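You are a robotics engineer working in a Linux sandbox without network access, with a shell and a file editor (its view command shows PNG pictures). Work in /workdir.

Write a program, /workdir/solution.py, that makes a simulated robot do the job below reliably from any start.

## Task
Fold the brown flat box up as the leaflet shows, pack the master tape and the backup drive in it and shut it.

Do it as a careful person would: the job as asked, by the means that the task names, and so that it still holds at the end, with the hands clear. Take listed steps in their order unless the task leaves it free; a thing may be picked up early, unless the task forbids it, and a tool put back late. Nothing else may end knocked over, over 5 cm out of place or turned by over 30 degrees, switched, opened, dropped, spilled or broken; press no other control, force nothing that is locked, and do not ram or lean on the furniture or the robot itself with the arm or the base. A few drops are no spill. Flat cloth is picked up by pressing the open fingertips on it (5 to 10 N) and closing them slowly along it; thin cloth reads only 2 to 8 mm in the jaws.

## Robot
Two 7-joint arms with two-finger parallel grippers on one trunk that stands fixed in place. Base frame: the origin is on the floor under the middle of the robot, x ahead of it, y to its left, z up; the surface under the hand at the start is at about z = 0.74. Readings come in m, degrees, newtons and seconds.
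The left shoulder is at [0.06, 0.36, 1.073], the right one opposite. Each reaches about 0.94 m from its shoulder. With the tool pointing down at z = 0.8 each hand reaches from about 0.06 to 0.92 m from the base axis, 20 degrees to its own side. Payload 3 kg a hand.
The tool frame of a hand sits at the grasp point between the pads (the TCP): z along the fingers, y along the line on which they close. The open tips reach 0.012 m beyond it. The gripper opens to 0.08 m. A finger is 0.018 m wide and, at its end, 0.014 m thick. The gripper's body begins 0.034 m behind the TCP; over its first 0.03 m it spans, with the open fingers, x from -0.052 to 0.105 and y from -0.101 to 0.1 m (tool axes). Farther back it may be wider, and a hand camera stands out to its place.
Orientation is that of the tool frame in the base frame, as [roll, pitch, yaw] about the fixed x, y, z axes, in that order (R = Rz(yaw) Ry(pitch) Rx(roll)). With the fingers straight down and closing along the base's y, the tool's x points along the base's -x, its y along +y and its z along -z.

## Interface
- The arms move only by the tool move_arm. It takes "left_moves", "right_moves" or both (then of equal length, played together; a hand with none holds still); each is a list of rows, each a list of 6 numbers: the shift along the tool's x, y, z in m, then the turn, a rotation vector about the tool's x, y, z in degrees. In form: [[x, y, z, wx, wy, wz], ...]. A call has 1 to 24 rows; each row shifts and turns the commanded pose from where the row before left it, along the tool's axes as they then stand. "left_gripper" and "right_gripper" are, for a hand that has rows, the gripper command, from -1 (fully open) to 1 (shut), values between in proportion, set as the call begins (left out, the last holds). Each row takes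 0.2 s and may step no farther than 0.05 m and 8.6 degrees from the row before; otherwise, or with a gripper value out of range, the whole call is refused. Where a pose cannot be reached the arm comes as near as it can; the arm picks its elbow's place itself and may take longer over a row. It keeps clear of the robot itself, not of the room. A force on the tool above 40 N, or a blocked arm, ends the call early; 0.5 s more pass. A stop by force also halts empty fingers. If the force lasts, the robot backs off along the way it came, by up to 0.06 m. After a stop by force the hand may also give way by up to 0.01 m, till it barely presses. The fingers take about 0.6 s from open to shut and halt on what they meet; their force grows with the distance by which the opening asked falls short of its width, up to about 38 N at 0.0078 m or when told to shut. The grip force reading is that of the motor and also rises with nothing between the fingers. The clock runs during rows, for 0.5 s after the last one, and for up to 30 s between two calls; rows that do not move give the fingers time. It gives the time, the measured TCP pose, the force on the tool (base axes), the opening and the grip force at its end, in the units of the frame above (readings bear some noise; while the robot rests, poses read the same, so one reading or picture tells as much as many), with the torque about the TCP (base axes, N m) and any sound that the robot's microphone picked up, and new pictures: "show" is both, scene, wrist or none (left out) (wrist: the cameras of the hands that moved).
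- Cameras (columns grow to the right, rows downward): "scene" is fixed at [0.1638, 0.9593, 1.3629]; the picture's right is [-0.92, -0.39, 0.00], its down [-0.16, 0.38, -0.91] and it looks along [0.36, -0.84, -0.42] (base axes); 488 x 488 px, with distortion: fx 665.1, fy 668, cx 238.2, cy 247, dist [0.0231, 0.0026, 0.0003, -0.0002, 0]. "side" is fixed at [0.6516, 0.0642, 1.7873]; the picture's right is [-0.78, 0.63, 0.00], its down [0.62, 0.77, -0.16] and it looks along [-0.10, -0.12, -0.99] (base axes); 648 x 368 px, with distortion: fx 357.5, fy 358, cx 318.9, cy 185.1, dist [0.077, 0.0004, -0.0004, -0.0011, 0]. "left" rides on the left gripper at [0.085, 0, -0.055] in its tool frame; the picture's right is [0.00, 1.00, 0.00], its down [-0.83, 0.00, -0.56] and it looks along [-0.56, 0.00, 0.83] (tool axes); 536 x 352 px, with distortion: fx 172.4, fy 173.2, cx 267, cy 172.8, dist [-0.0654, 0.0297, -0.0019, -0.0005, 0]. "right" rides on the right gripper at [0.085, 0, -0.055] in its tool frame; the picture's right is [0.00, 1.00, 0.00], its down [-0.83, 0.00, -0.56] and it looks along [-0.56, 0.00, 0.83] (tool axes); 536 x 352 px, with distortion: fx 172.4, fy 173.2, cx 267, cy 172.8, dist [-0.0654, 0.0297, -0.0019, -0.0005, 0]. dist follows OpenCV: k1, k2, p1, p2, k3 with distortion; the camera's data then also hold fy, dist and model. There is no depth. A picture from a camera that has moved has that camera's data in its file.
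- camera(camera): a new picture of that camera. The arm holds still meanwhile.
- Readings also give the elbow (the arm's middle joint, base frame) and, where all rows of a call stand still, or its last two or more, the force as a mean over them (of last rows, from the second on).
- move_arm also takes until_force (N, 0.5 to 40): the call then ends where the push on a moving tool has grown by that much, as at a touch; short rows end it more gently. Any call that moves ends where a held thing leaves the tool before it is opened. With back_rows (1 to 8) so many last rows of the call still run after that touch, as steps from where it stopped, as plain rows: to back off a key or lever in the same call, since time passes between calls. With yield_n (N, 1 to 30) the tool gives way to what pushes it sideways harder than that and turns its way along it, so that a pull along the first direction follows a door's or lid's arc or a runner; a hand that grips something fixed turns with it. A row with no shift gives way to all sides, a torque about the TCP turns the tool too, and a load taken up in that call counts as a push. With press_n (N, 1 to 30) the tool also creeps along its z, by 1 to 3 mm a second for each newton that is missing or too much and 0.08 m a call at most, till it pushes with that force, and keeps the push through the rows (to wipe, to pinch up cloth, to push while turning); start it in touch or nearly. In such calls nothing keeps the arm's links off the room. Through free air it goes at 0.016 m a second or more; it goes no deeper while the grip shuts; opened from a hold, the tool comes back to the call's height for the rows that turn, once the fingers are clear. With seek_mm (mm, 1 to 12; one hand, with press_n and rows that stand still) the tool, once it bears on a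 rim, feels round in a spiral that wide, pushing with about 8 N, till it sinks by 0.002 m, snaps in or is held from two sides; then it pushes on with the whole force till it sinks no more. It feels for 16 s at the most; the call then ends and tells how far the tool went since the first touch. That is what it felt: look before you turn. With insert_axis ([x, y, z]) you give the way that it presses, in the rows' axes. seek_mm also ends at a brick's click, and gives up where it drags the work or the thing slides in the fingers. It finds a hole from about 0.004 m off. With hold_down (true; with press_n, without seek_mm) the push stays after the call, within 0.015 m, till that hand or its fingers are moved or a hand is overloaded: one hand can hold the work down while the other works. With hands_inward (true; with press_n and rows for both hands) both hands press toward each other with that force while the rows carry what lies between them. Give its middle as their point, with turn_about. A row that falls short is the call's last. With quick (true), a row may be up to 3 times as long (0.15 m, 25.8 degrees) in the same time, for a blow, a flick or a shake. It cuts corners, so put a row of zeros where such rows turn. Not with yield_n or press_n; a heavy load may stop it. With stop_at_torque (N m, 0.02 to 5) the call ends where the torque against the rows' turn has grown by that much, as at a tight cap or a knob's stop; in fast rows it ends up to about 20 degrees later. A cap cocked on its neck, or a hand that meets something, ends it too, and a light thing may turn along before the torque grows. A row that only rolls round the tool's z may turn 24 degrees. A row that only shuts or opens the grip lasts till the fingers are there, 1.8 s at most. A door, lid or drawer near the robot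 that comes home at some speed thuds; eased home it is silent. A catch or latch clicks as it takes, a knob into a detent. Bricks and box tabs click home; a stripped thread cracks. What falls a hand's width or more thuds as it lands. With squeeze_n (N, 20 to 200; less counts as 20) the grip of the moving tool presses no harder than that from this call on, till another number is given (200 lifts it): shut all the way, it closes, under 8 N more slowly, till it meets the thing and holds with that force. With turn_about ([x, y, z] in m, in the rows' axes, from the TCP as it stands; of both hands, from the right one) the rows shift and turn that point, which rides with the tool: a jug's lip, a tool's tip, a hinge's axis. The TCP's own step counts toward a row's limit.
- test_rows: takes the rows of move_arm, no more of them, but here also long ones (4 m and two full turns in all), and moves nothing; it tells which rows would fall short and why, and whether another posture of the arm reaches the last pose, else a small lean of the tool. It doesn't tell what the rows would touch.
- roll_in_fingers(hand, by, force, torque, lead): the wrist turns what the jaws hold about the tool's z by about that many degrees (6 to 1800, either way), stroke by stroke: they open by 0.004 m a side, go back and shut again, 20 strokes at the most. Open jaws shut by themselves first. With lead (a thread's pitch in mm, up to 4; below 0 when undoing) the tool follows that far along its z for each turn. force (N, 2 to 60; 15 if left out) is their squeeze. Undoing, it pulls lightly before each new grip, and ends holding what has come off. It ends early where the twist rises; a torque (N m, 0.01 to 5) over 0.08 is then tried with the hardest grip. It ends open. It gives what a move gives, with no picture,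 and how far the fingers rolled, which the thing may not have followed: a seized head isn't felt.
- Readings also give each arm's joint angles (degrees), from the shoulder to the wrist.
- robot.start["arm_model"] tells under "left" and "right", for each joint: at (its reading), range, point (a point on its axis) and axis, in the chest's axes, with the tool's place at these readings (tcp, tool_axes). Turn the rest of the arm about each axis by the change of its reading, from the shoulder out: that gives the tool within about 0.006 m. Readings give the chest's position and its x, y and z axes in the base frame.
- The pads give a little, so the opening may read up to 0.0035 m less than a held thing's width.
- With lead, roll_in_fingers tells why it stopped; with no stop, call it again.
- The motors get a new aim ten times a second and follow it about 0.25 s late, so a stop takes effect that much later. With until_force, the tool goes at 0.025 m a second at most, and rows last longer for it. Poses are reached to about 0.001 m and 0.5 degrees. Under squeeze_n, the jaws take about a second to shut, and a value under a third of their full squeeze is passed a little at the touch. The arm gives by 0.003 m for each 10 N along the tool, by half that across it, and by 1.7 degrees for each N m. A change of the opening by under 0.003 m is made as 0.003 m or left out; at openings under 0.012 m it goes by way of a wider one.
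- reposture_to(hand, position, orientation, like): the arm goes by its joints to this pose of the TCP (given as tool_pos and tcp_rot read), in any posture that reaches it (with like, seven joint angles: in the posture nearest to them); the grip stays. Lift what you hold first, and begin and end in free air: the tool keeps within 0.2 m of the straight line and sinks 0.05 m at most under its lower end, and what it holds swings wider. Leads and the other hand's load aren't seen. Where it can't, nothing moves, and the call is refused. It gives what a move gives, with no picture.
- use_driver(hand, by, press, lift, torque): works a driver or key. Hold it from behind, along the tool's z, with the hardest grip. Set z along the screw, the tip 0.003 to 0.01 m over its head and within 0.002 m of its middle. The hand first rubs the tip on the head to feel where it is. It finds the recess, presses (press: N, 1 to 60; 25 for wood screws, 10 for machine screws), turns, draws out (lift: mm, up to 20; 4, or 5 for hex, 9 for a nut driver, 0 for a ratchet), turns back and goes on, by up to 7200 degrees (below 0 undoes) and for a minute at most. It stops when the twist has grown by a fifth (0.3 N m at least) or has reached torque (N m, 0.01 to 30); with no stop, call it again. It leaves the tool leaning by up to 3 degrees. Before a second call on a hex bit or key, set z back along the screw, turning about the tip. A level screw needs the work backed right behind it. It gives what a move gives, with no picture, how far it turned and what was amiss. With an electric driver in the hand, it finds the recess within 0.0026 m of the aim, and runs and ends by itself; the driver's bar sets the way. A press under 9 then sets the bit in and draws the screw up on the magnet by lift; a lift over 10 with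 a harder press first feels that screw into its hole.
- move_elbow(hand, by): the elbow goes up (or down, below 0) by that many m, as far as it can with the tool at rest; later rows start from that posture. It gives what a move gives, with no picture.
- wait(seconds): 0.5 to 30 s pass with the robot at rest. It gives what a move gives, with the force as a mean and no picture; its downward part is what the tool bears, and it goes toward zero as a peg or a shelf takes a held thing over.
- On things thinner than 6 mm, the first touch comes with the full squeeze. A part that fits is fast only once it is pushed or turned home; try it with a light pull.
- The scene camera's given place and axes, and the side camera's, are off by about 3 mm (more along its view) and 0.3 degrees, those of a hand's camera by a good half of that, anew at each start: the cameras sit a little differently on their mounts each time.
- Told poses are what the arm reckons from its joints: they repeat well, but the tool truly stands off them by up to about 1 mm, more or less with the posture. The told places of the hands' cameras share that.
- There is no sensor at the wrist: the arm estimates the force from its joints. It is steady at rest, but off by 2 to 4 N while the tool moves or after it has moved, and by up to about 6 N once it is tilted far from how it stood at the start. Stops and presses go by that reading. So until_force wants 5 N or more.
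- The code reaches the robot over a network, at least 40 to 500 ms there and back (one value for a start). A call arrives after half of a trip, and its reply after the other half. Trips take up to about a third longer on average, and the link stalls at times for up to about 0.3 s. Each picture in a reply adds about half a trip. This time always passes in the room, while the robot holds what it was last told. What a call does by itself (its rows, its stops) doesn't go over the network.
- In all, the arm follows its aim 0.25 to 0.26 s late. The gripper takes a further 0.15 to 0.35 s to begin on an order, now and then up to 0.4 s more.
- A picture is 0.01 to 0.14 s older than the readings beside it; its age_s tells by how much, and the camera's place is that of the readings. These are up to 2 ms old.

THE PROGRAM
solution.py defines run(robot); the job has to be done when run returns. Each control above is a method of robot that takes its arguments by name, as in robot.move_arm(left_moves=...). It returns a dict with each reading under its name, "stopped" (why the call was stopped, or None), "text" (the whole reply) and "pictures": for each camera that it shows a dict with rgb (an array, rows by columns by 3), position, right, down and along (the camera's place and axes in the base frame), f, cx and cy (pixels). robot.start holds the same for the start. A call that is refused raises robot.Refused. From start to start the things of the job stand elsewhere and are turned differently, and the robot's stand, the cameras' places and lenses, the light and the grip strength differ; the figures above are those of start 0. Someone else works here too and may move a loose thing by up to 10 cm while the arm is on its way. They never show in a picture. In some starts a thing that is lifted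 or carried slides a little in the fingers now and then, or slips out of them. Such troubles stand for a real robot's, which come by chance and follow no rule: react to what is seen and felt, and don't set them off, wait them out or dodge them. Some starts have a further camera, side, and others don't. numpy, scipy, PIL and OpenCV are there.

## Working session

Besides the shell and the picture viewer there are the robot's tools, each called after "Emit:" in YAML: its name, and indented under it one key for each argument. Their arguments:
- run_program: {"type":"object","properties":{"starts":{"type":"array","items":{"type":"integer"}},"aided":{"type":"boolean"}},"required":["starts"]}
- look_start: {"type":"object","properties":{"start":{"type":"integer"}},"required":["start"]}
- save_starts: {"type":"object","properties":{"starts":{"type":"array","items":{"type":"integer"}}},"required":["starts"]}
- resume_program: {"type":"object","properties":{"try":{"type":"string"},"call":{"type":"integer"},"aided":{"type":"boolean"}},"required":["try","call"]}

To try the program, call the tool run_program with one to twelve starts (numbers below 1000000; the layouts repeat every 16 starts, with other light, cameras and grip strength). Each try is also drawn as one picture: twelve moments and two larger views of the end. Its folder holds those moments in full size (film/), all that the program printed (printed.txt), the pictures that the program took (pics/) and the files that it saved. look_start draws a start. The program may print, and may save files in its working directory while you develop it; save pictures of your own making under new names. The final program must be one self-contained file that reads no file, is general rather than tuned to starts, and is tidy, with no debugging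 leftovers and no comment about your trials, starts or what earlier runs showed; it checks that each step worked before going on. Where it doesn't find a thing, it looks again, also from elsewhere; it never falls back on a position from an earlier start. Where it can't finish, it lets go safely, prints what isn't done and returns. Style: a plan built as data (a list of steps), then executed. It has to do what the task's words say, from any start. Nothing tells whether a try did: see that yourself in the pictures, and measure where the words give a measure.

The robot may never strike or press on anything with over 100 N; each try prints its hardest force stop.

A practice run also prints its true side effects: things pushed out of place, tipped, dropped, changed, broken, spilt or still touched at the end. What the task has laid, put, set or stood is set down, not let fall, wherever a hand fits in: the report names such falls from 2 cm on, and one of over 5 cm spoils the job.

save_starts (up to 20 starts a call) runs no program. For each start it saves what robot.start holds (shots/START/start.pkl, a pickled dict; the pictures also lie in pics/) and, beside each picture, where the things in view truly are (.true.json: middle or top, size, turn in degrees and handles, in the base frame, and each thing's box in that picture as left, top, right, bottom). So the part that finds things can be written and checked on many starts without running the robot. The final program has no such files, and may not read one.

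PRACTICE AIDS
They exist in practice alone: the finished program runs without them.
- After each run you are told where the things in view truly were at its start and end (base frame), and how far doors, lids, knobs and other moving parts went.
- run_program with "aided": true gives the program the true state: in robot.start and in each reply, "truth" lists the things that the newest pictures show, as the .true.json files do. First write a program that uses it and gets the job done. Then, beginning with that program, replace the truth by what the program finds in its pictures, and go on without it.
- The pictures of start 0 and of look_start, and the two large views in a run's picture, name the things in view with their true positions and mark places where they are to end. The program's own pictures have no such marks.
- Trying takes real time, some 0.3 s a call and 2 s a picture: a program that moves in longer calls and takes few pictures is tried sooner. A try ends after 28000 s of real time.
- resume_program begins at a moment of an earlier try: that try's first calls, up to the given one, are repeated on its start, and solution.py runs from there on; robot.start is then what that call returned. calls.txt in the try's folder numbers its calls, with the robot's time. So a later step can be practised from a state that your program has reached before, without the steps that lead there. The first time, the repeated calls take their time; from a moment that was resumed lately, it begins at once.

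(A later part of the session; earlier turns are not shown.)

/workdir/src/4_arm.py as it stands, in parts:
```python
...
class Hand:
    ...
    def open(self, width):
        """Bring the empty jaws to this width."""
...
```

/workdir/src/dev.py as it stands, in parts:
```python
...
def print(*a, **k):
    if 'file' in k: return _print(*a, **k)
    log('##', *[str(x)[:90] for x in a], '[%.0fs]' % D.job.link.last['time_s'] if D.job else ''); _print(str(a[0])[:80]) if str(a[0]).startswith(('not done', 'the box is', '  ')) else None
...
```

```bash
cd /workdir; sed -n 620,1130p solution.py
```

```text
    def swing(self, joints):
        """How far the elbow is swung outward from its highest place, and its distance from the robot's middle."""
        shoulder, _, _, elbow, wrist, _, _ = self.forward(joints)[1]
        line, upper = unit(wrist - shoulder), elbow - shoulder
        level = unit(np.cross(UP, line))
        return math.degrees(math.atan2(self.side * upper @ level, upper @ np.cross(line, level))), self.side * elbow[1]

    def posture(self, pose, wide=False):
        """The joints for this pose; if `wide`, with the elbow swung outward to leave room for the other arm."""
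        upper = np.interp(self.side * pose.p[1], (0, 300), (55, 15))

        def misses(joints):
            tool, (angle, width) = self.forward(joints)[0], self.swing(joints)
            turn = Rotation.from_matrix(tool.axes.T @ pose.axes).as_rotvec(degrees=True)
            elbow = max(angle - 48, (width - 480) / 4) if wide else joints[2] - upper
            return np.r_[tool.p - pose.p, 3 * turn, elbow / 10]

        roll = self.side * (tool_angles(pose.axes, 180 - 110 * self.side)[0] - 180) + 70
        least = np.where(wide & np.isin(range(7), (1, 5)), 10, self.least)
        guesses = [(-10, 35, upper, 115, -40, 55, roll), (-20, 0, upper, 155, 0, 45, roll)]
        solutions = [least_squares(misses, guess, bounds=(least, self.most), max_nfev=60)
                     for guess in np.clip(guesses, least + 1, self.most - 1)]
        return min(solutions, key=lambda solution: round(solution.cost, 1)).x


class Link:
    """The line to the robot, with its last reply and the clicks heard so far."""

    def __init__(self, robot):
        self.robot, self.last, self.clicks = robot, robot.start, 0
        self.hands = {name: Hand(self, name) for name in (LEFT, RIGHT)}

    def call(self, control, **arguments):
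        try:
            reply = getattr(self.robot, control)(**arguments)
        except self.robot.Refused as refusal:
            raise Trouble(f'{control} was refused: {refusal}') from refusal
        self.last = {**self.last, **reply}
        self.clicks += sum(line.count('click') for line in reply['text'].splitlines() if 'heard' in line)
        if reply.get('stopped'):  # a stop halts both arms where they are
            for hand in self.hands.values():
                hand.aim = hand.pose
        return reply


class Hand:
    """One hand, moved by poses in the robot's frame. `aim` is the pose that it was last sent to."""

    def __init__(self, link, name):
        self.link, self.name = link, name
        self.arm, self.lens = Arm(link.last, name), Lens()
        self.offset = UP * TABLE_HEIGHT  # what the arm's own reckoning adds to a place
        self.aim = self.pose
        self.astray = False  # whether a row fell short, so that the arm's own aim is not known

    def reading(self, key):
        return self.link.last[f'{self.name}_{key}']

    @property
    def pose(self):
        return Pose(vec(*self.reading('tool_pos')) * 1000 - self.offset,
                    Rotation.from_euler('xyz', self.reading('tcp_rot'), degrees=True).as_matrix())

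    @property
    def opening(self):
        return self.reading('grip_width') * 1000

    @property
    def holding(self):
        return self.reading('grip_force') > 10 and self.opening > 0.8

    def view(self):
        picture = self.link.call('camera', camera=self.name)['pictures'][self.name]
        picture = {**picture, 'position': vec(*picture['position']) * 1000 - self.offset}
        return View(picture, self.lens, self.pose, self.opening)

    def correct(self, error):
        """Take account of the hand's places having been reckoned too great by this much."""
        self.offset = self.offset + error
        self.aim = Pose(self.aim.p - error, self.aim.axes)

    def send(self, rows, jaws=None, **options):
        """One call of move_arm; says whether it was stopped. Only a stop that was asked for is no trouble."""
        options[f'{self.name}_moves'] = rows
        if jaws is not None:
            options[f'{self.name}_gripper'] = float(np.clip(1 - jaws / 40, -1, 1))
        if 'press_n' in options:
            options['insert_axis'] = (-self.aim.axes[2]).tolist()
        reply = self.link.call('move_arm', **options)
        stopped, self.astray = reply['stopped'], self.astray or 'out of reach' in reply['text']
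        if 'press_n' in options:
            self.aim = self.pose
        if stopped and 'until_force' not in options:
            raise (Slipped if 'left the tool' in stopped else Trouble)(f'the {self.name} hand {stopped}')
        return bool(stopped)

    def rows(self, poses, step=40, turn=7.5):
        """Rows of at most `step` and `turn` that lead through the poses."""
        rows, at = [], self.aim
        for pose in poses:
            a, b = (np.r_[q.p, tool_angles(q.axes, FACING[self.name])] for q in (at, pose))
            count = max(np.linalg.norm((b - a)[:3]) / step, np.linalg.norm((b - a)[3:]) / turn)
            for value in np.linspace(a, b, max(1, math.ceil(count - 1e-6)) + 1)[1:]:
                to = Pose(value[:3], tool_axes(value[3], value[4:]))
                rows.append(np.r_[at.axes.T @ (to.p - at.p) / 1000,
                                  Rotation.from_matrix(at.axes.T @ to.axes).as_rotvec(degrees=True)].tolist())
                at = to
        return rows

    def go(self, *poses, step=40, turn=7.5, **options):
        """Pass through the poses; says whether the hand stopped at a touch."""
        rows = self.rows(poses, step, turn)
        for first in range(0, len(rows), 24):
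            if self.send(rows[first:first + 24], **options):
                return True
        self.aim = self.pose if 'press_n' in options else poses[-1]
        if np.linalg.norm(self.pose.p - poses[-1].p) > 18:
            self.aim = self.pose
            raise Trouble(f'the {self.name} hand fell short')
        return False

    def move(self, *poses, **options):
        """Go through free air, and make up for what the hand is off at the end."""
        if self.astray:
            self.aim, self.astray = self.pose, False
        self.go(*poses, **options)
        twist = Rotation.from_matrix(self.pose.axes.T @ self.aim.axes).magnitude()
        if np.linalg.norm(self.pose.p - self.aim.p) > 1.5 or math.degrees(twist) > 1:
            self.aim = self.pose
            self.go(poses[-1])

    def shift(self, by, **options):
        return self.go(Pose(self.aim.p + by, self.aim.axes), **options)

    def fly(self, pose, wide=False):
        """Go to the pose by the joints, so that the arm arrives in a known posture."""
        joints = self.arm.posture(pose, wide and pose.p[2] < 200)
        if np.linalg.norm(self.arm.forward(joints)[0].p - pose.p) > 20:
            raise Trouble(f'the {self.name} hand cannot reach its place')
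        try:
            stopped = self.link.call(
                'reposture_to', hand=self.name, position=((pose.p + self.offset) / 1000).tolist(),
                orientation=Rotation.from_matrix(pose.axes).as_euler('xyz', degrees=True).tolist(),
                like=joints.tolist())['stopped']
        except Trouble:
            return self.move(pose, step=20)
        if stopped:
            raise Trouble(f'the {self.name} hand {stopped}')
        self.aim = pose

    def stay(self, rows, jaws=None, **options):
        self.send([[0] * 6] * rows, jaws, **options)

    def open(self, width):
        """Bring the empty jaws to this width."""
        for _ in range(4):
            if abs(self.opening - width) < 3:
                return
            self.stay(2, width, squeeze_n=200)
        if abs(self.opening - width) >= 3:
            raise Trouble(f'the {self.name} jaws are held up')

    def grasp(self, squeeze):
        """Shut the jaws until they stand still, and give their opening."""
        self.stay(3, 0, squeeze_n=squeeze)
        for _ in range(4):
            before = self.opening
            self.stay(1)
            if before - self.opening < 0.5:
                break
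        return self.opening

    def touch(self, depth=16):
        """Sink until the hand meets something."""
        if not self.shift(-UP * depth, step=3, until_force=6):
            raise Trouble(f'the {self.name} hand met nothing')

    def bear(self, force):
        """Lean on what is under the hand with this force."""
        for _ in range(6):
            missing = force - self.reading('force')[2]
            if abs(missing) < 2:
                return
            self.shift(-UP * np.clip(missing / 3.3, -6, 6), step=2)


# ----------------------------------------------------------------------------------- the workplace

SURE = 0.5  # the share of its edges that a view has to bear out for a thing to count as found
SURVEY = [{LEFT: stance((350, 230, 370), 180), RIGHT: stance((350, -230, 370), 180)},
          {LEFT: stance((620, 240, 340), 90), RIGHT: stance((620, -200, 340), 270)},
          {LEFT: stance((520, 330, 340), 140), RIGHT: stance((450, -380, 340), 230)},
          {LEFT: stance((700, 150, 340), 30), RIGHT: stance((700, -150, 340), 330)}]
HOME = {LEFT: stance((380, 420, ALOFT), 90), RIGHT: stance((380, -420, ALOFT), 270)}
LID_VIEW = stance((-150, 60, 260), 180)  # in the box's frame
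PIVOT = (0, 57, 0)  # the middle of the blank
WORK_PLACES = np.array(list(itertools.product(range(340, 701, 12), range(-200, 161, 12), range(-125, -34, 5))))


class Job:
    """The two hands, the things and what is known of them."""

    def __init__(self, robot):
        self.link = Link(robot)
        self.hands, self.box = self.link.hands, new_box()
        self.goods = {name: new_goods(name) for name in GOODS}  # those that are not yet packed
        self.room, self.lane = None, False

    def lid_slope(self):
        return self.box.state['back wall'] + self.box.state['lid']

    def lid_hulls(self):
        """The back wall and the lid, if they stand high."""
        hulls = list(itertools.compress(self.box.hulls(self.box.state), self.box.hanging_on(['back wall'])))
        return hulls if max(hull[:, 2].max() for hull in hulls) > 70 else []

    def in_box(self, thing):
        x, y, _ = self.box.frame.local(Pose(thing.frame.origin, np.eye(3))).p
        return self.box.state['left side'] > 45 and abs(x) < 80 and abs(y) < 70

    # Getting about

    def rise(self, hand, height=HOVER):
        if hand.aim.p[2] < height - 2:
            hand.move(hand.arm.within_reach(raised(hand.aim, height)))

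    def travel(self, hand, pose, wide=False):
        """Take the hand to a pose in free air, high enough to clear what lies on the way."""
        if np.linalg.norm(hand.aim.p - pose.p) < 25 and np.trace(hand.aim.axes.T @ pose.axes) > 2.98:
            return hand.move(pose) if np.linalg.norm(hand.aim.p - pose.p) > 3 else None
        tight = not self.room or self.lid_hulls()
        tight = tight or self.room.read(self.room.tall, np.linspace(hand.aim.p, pose.p, 12)).min() < 170
        height = ALOFT if tight else HOVER
        self.rise(hand)
        if hand.aim.p[2] < height - 20:
            self.climb(hand, hand.arm.within_reach(raised(hand.aim, height)))
        over = raised(pose, max(pose.p[2], height))
        hand.fly(hand.arm.within_reach(over) if pose.p[2] < height - 20 else over, wide)
        if hand.aim.p[2] > pose.p[2] + 1:
            self.climb(hand, pose, wide)

    def climb(self, hand, pose, wide=False):
        """Go up or down: straight beside the raised lid, elsewhere by the joints."""
        x, y, _ = self.box.frame.local(pose).p
        if not self.room or self.lid_hulls() and y > 30 and abs(x) < 250:
            hand.move(pose)
        else:
            hand.fly(pose, wide)

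    def go_home(self, name):
        self.travel(self.hands[name], HOME[name])

    def stage(self, poses):
        """Bring these hands to these poses in the box's frame, and a hand that has none out of the way."""
        poses = {name: self.box.frame(pose) for name, pose in poses.items()}
        for name in sorted(self.hands, key=lambda name: -self.hands[name].aim.p[0]):
            hand, rival = self.hands[name], OTHER[name]
            way = np.linspace(self.hands[rival].aim.p, poses.get(rival, HOME[rival]).p, 12)[:, None, :2]
            arm = hand.aim.p + np.outer((0, 100, 200), unit(hand.arm.points[0] - hand.aim.p))
            crossing = (np.linalg.norm(way - arm[:, :2], axis=2) < (185, 130, 130)).any()
            if name not in poses or crossing and np.linalg.norm(way[-1] - way[0]) > 25:
                self.go_home(name)
        for name in sorted(poses, key=lambda name: poses[name].p[0]):
            self.travel(self.hands[name], poses[name], wide=True)
        return [self.hands[name] for name in poses]

    def let_go(self):
        """Put down what is carried, open the jaws and draw both hands back."""
        for hand in self.hands.values():
            hand.aim = hand.pose
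            with suppress(Trouble):
                if hand.holding:
                    hand.touch(hand.aim.p[2])
            with suppress(Trouble):
                if hand.aim.p[2] < HOVER - 10:
                    jaws = max(hand.opening + 12, 62) if hand.opening > 0.8 else 0
                    hand.shift(UP * 4, step=0.8, jaws=jaws, squeeze_n=200)
                    hand.aim = hand.pose
                    hand.shift(-hand.aim.axes[:, 2] * 50, step=10)
        for name, hand in sorted(self.hands.items(), key=lambda item: -item[1].aim.p[0]):
            for dodge in ((0, 0, 0), (0, -120 * SIDE[name], 0), (80, 0, 20)):
                with suppress(Trouble):
                    if any(dodge):
                        hand.shift(vec(*dodge), step=20)
                    self.go_home(name)
                    break

    # Looking

    def believe(self, thing, views, creases=None, radius=120, turn=24):
        """Take over what the views show of a thing, if they show it well."""
        inside = thing is not self.box and self.in_box(thing)
        thing.state['z'] = 3 * inside
        state, share = recognise(thing, views, creases, radius, turn, CARD if inside else TABLE)
        if share > SURE:
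            thing.state = state
        return share > SURE

    def survey(self, things, creases=None, rounds=1):
        """Look at the table from high up, from more and more places, until these things are found."""
        views = []
        for count, poses in enumerate(SURVEY, 1):
            for name, pose in poses.items():
                self.travel(self.hands[name], pose)
            views += [hand.view() for hand in self.hands.values()]
            if count >= rounds and all(self.believe(t, views, creases, 900, 180) for t in things):
                return views
            if count > rounds:
                views = views[2:]
        raise Trouble('not found: ' + ', '.join(thing.name for thing in things))

    def look(self, hands, creases=None):
        """Find the box, and the angles of these creases, from where one of the hands is, or else from high up."""
        if not any(self.believe(self.box, [hand.view()], creases) for hand in hands):
            self.survey([self.box], creases)

    def inspect(self, name, creases=None, viewpoint=(10, 35)):
        """Look down on the whole box, to see how these creases have come out."""
        view = stance((viewpoint[0] * SIDE[name], viewpoint[1], 170), 90 - 90 * SIDE[name])
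        if self.lid_hulls() or 'lid' in (creases or {}):
            name, view = LEFT, LID_VIEW
        hand, = self.stage({name: view})
        hand.open(0)
        self.look([hand], creases)

    def approach(self, poses, creases=None):
        """Stage the hands, and look until the box is seen to be where they expect it."""
        angles = {name: self.box.state[name] for name in self.box.names[1:]}
        for _ in range(4):
            before, hands = self.box.place, self.stage(poses)
            aim = hands[0].aim
            self.look(hands, creases)
            self.box.state.update(angles)
            if np.linalg.norm((self.box.place - before) * (1, 1, 3)) < 25:
                return (self.box.frame, *(hands if hands[0].aim is aim else self.stage(poses)))
        raise Trouble('the box does not stay where it is')

    # Finding room

    def itinerary(self, needs):
        """A place for the box at each of the coming steps: room to work, near the middle, and few moves."""
        places, move = np.r_[[self.box.place], WORK_PLACES], 25
        awkward = ((places[:, 1] + 20) / 80) ** 2 + (wrap(places[:, 2] + 90) / 28) ** 2
        ahead = [np.zeros(len(places))]
        for need in needs[::-1]:
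            risk = (np.maximum(10 - self.room.margins(need, places), 0) ** 2).sum(1) / 10
            ahead.insert(0, risk + awkward + np.minimum(ahead[0], ahead[0].min() + move))
        here, stops, flat = 0, [], not self.walls()
        for cost in ahead[:-1]:
            turn = abs(wrap(places[:, 2] - places[here, 2]))
            cost = cost + np.linalg.norm(places[:, :2] - places[here, :2], axis=1) / 30 + move * (flat & (turn > 4))
            here, flat = (cost + move * (np.arange(len(places)) != here)).argmin(), False
            stops.append(places[here])
        return stops

    def make_room(self, needs):
        """Slide the box to where there is room for the work ahead."""
        loose = [thing for thing in self.goods.values() if not self.in_box(thing)]
        self.room.mind(low=footprint([thing.hulls(thing.state)[0] for thing in loose], 15))
        for _ in range(14):
            goal = self.itinerary(needs)[0]
            if np.array_equal(goal, self.box.place) or self.lid_slope() > 110:
                return
            self.slide(goal)
        raise Trouble('the box does not get to a place with room')

    def route(self, goal):
        """The box's way to the goal. To turn the flat blank takes room for two hands beside it."""
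        turn, shape = wrap(goal[2] - self.box.place[2]), outline(self.box, self.box.state)
        goal, sense = vec(*goal[:2], self.box.place[2] + turn), np.sign(turn)
        needs = Needs([(name, wall_grip(self.box, name)) for name in self.walls()[:1]], shape, [(0, 10), (0, 90)])
        if self.walls():
            return self.room.route(needs, self.box.place, goal, PIVOT)
        return self.room.route(needs, self.box.place, goal, PIVOT,
                               turnable=lambda places: np.max([spare for spare, _ in self.couples(places, sense)], 0))

    def couples(self, places, sense):
        """Both ways for the hands to turn the blank at these places: the room to spare, and where they push."""
        points = [places * (1, 1, 0) + rotation(np.outer(places[:, 2], UP)) @ post for _, post in couple(sense)]
        for names in ((LEFT, RIGHT), (RIGHT, LEFT)):
            paths = dict(zip(names, points))
            spare = [self.room.margins(Needs([(name, Pose(UP * 13, HOME[name].axes))], shut=True), path * (1, 1, 0))
                     for name, path in paths.items()]
            yield np.c_[(*spare, paths[LEFT][:, 1] - paths[RIGHT][:, 1] + 60)].min(1), paths

    def walls(self):
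        return [name for name in self.hands if self.box.state[f'{name} side'] > 45]

    def slide(self, goal):
        """Take the box to the goal by a side wall. The flat blank is taken over one leg of its way."""
        there, turning, onward = legs = self.route(goal)
        if self.walls():
            hand = self.drag(without_halts(legs), [(name, wall_grip(self.box, name)) for name in self.walls()])
        elif np.linalg.norm(there[-1] - there[0]) < 10 and abs(turning[-1, 2] - turning[0, 2]) > 4:
            hand = self.turn_blank(turning)
        else:
            way = there if np.linalg.norm(there[-1] - there[0]) >= 10 else onward * (1, 1, 0) + UP * there[0, 2]
            ahead = np.degrees(np.arctan2(*(way[-1] - way[0])[1::-1])) - way[0, 2]
            grips = [(name, stance((0, 40, 3), ahead + turn, heading(ahead) * 20, at))
                     for turn, at in ((0, HEEL), (180, TOE)) for name in self.hands]
            hand = self.drag(way, grips)
        self.rise(hand)
        self.inspect(hand.name)

    def drag(self, way, grips):
        """Move the box with a wall in the jaws, or with trailing fingertips pressed on its base."""
        def ease(grip):
            return np.minimum(self.room.margins(Needs([grip]), way).min(0), (15, 15, 15, 99)) @ (3, 3, 3, 1)

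        name, grip = max(grips, key=ease)
        frame, hand = self.approach({name: raised(grip, HOVER)})
        if np.linalg.norm(self.box.place[:2] - way[0, :2]) > 20:
            return hand
        if self.walls():
            clamp(hand, frame(grip))
            hand.go(*[Frame(*place)(grip) for place in way], step=15, turn=4)
            hand.open(44)
            self.box.state.update(zip(('x', 'y', 'yaw'), way[-1]))
        else:
            land(hand, frame(grip), 0, 11)
            with suppress(Trouble):  # if the blank catches, the rest of the way is left for the next go
                hand.go(raised(Frame(*way[-1])(grip), hand.aim.p[2]), step=7)
            self.box.state.update(zip('xy', frame.origin + hand.pose.p - frame(grip).p))
        return hand

    def turn_blank(self, turning):
        """Two fingers push on opposite edges of the flat blank, as far round as the arms can follow."""
        before, start, turn = self.box.place, self.box.frame, turning[-1, 2] - turning[0, 2]
        sense = np.sign(turn)
        places = turned(before, PIVOT, sense * np.arange(0, abs(turn) + 8, 6)[:24])
        clear = self.room.margins(Needs(outline=outline(self.box, self.box.state)), places)[:, 0] > -14
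        options = [(np.append((spare > -8) & clear, False).argmin(), paths)
                   for spare, paths in self.couples(places, sense)]
        count, paths = max(options, key=lambda option: option[0])
        if count < 3:
            raise Trouble('the blank cannot be reached from two sides')
        poses = {name: [stance(point, 180 + 90 * SIDE[name]) for point in path[:count]] for name, path in paths.items()}
        hands = self.approach({name: start.local(raised(way[0], HOVER)) for name, way in poses.items()})[1:]
        if np.linalg.norm(self.box.place - before) > 8:
            return hands[0]
        for hand, (spot, _) in zip(hands, couple(sense)):
            feel(hand, stance(start.origin + start.axes @ spot, 180 + 90 * SIDE[hand.name]), 0)
            hand.move(raised(hand.aim, 25), raised(poses[hand.name][0], 25), poses[hand.name][0])
        rows = {hand.name: hand.rows(poses[hand.name][1:]) for hand in hands}
        with suppress(Trouble):  # if the blank catches, the rest of the turn is left for the next go
            self.hands[LEFT].send(rows[LEFT], right_moves=rows[RIGHT])
        for hand in hands:
            hand.aim = hand.pose
        reached = np.linalg.norm(paths[RIGHT][:count] - self.hands[RIGHT].aim.p, axis=1).argmin()
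        self.box.state.update(zip(('x', 'y', 'yaw'), places[reached] - UP * 4 * sense))
        self.rise(hands[1])
        return hands[0]


def couple(sense):
    """For each of two fingers that turn the blank this way: a spot on the card and its place beside it."""
    return [((-108 * sense, -60, 3), (-152 * sense, -75, 1.5)), ((95 * sense, 190, 3), (139 * sense, 190, 1.5))]


def wall_grip(box, name):
    """A grip on a side wall that keeps the hand clear of the front wall or else of the lid."""
    return side_grip(SIDE[name], -38, 30, 25) if box.state['front wall'] > 80 else side_grip(SIDE[name], 42)


def side_grip(side, y, lean=22, height=17):
    """The jaws astride a side wall, the wrist leaning towards the nearer end of the box."""
    return stance((86.5 * side, y, height), 90 * np.sign(y), (0, lean * np.sign(y)))


def clamp(hand, pose):
    hand.open(44)
    hand.move(raised(pose, max(hand.aim.p[2], pose.p[2])), pose)
    if not 0.8 < hand.grasp(200) < 7:
        raise Trouble(f'the {hand.name} hand has no wall in its jaws')


def land(hand, pose, opening, force):
    """Put the fingertips down at a pose and lean on them."""
    hand.open(opening)
    hand.move(raised(pose, hand.aim.p[2]), raised(pose, pose.p[2] + 8))
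    hand.touch()
    hand.bear(force)


def feel(hand, pose, opening):
    """Touch the blank, to learn at what height the hand's arm reckons the table to be."""
    land(hand, pose, opening, 12)
    hand.correct(UP * (hand.pose.p[2] - pose.p[2] + 0.3))


# ----------------------------------------------------------------------------------------- actions

class Action:
    """Something to do. It names the poses that take the most room and the angles that it is to leave."""
    stances = ()    # pairs of a hand and a pose in the box's frame
    feet = ()       # points of the box's frame that need the table under them
    yaws = (-125, -60)  # how the box may be turned
    together = True  # whether the two hands work at the same time
    goal = {}       # crease: (least, most)
    doubts = {}     # the same for where a try may leave the creases
    leaves = {}     # the angles that creases have once the goal is reached
    hand, viewpoint, finished = LEFT, (10, 35), False

    def check(self, job):
        if self.doubts:
            job.inspect(self.hand, self.doubts, self.viewpoint)
        if self.done(job):
            job.box.state.update(self.leaves)

    def done(self, job):
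        if self.goal:
```

```bash
cd /workdir; ls runs/124_start208 runs/124_start208/film; python3 - <<'E'
from PIL import Image, ImageDraw
import glob,os
ds=sorted(glob.glob('runs/124_start*'))
ims=[]
for d in ds:
    im=Image.open(d+'/film.png'); 
    print(d,im.size)
    break
E
```

```text
runs/124_start208:
calls.txt
film
film.png
pics
printed.txt
solution.py

runs/124_start208/film:
00_0s.png
01_46s.png
02_88s.png
03_115s.png
04_175s.png
05_253s.png
06_355s.png
07_498s.png
08_683s.png
09_800s.png
10_940s.png
11_1089s.png
runs/124_start208 (1280, 1000)
```

View /workdir/runs/124_start226/film.png

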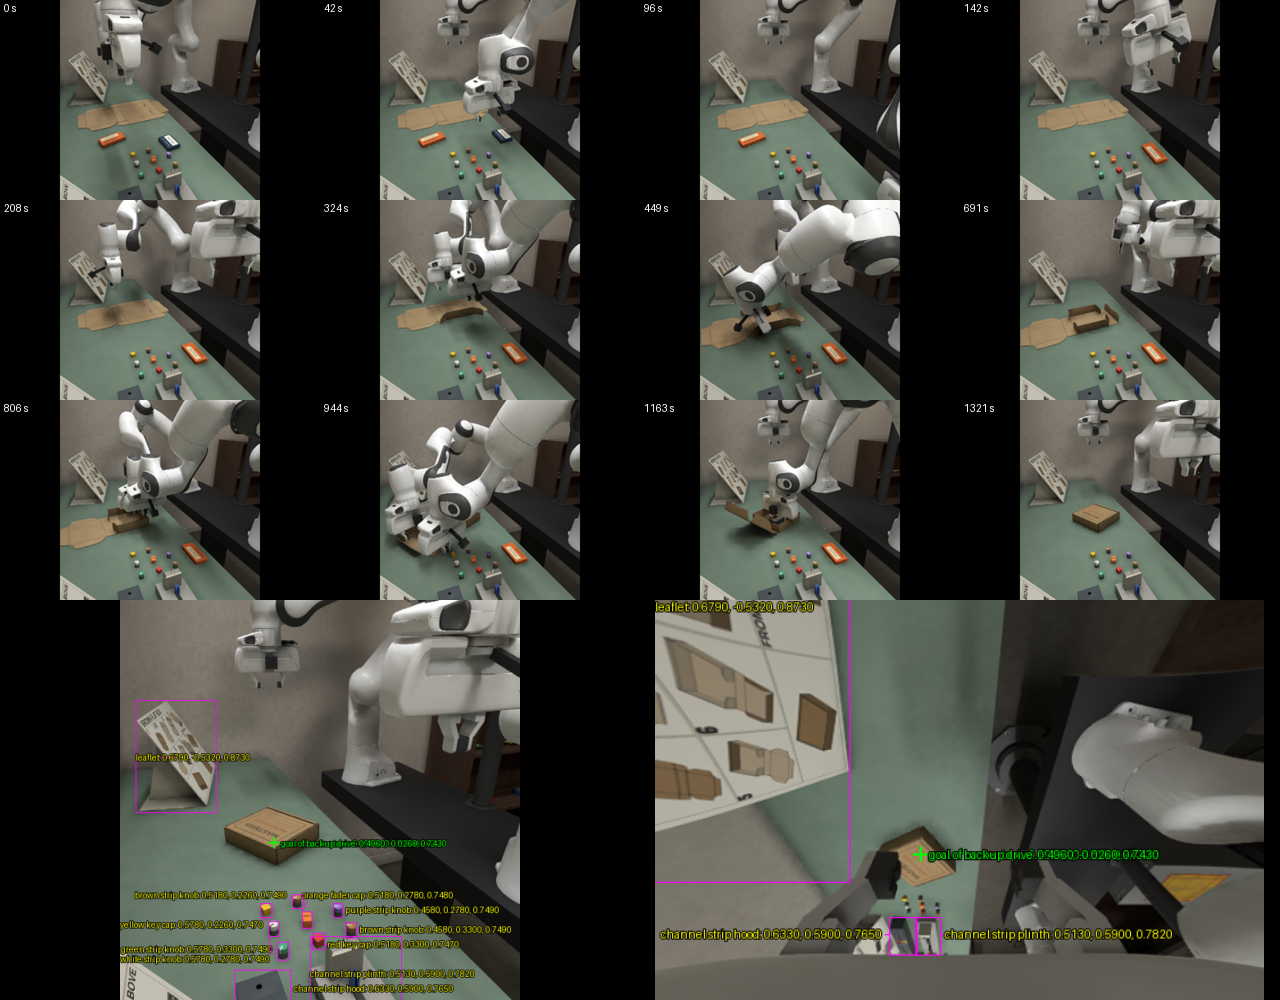

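```bash
cd /workdir; python3 - <<'E'
from PIL import Image, ImageDraw
import glob,os
ds=sorted(glob.glob('runs/124_start*'))
W=Image.new('RGB',(4*400,3*400))
for i,d in enumerate(ds):
    f=sorted(glob.glob(d+'/film/11_*.png'))[0]
    im=Image.open(f).convert('RGB')
    s=400/max(im.size)
    im=im.resize((int(im.width*s),int(im.height*s)),Image.LANCZOS)
    ImageDraw.Draw(im).text((4,4),d[-3:],fill=(255,255,0))
    W.paste(im,((i%4)*400,(i//4)*400))
W.save('tmp/end124.png')
E
for d in runs/124_start*; do cmp -s $d/solution.py solution.py || echo differs $d; done
```

```text
(no output)
```

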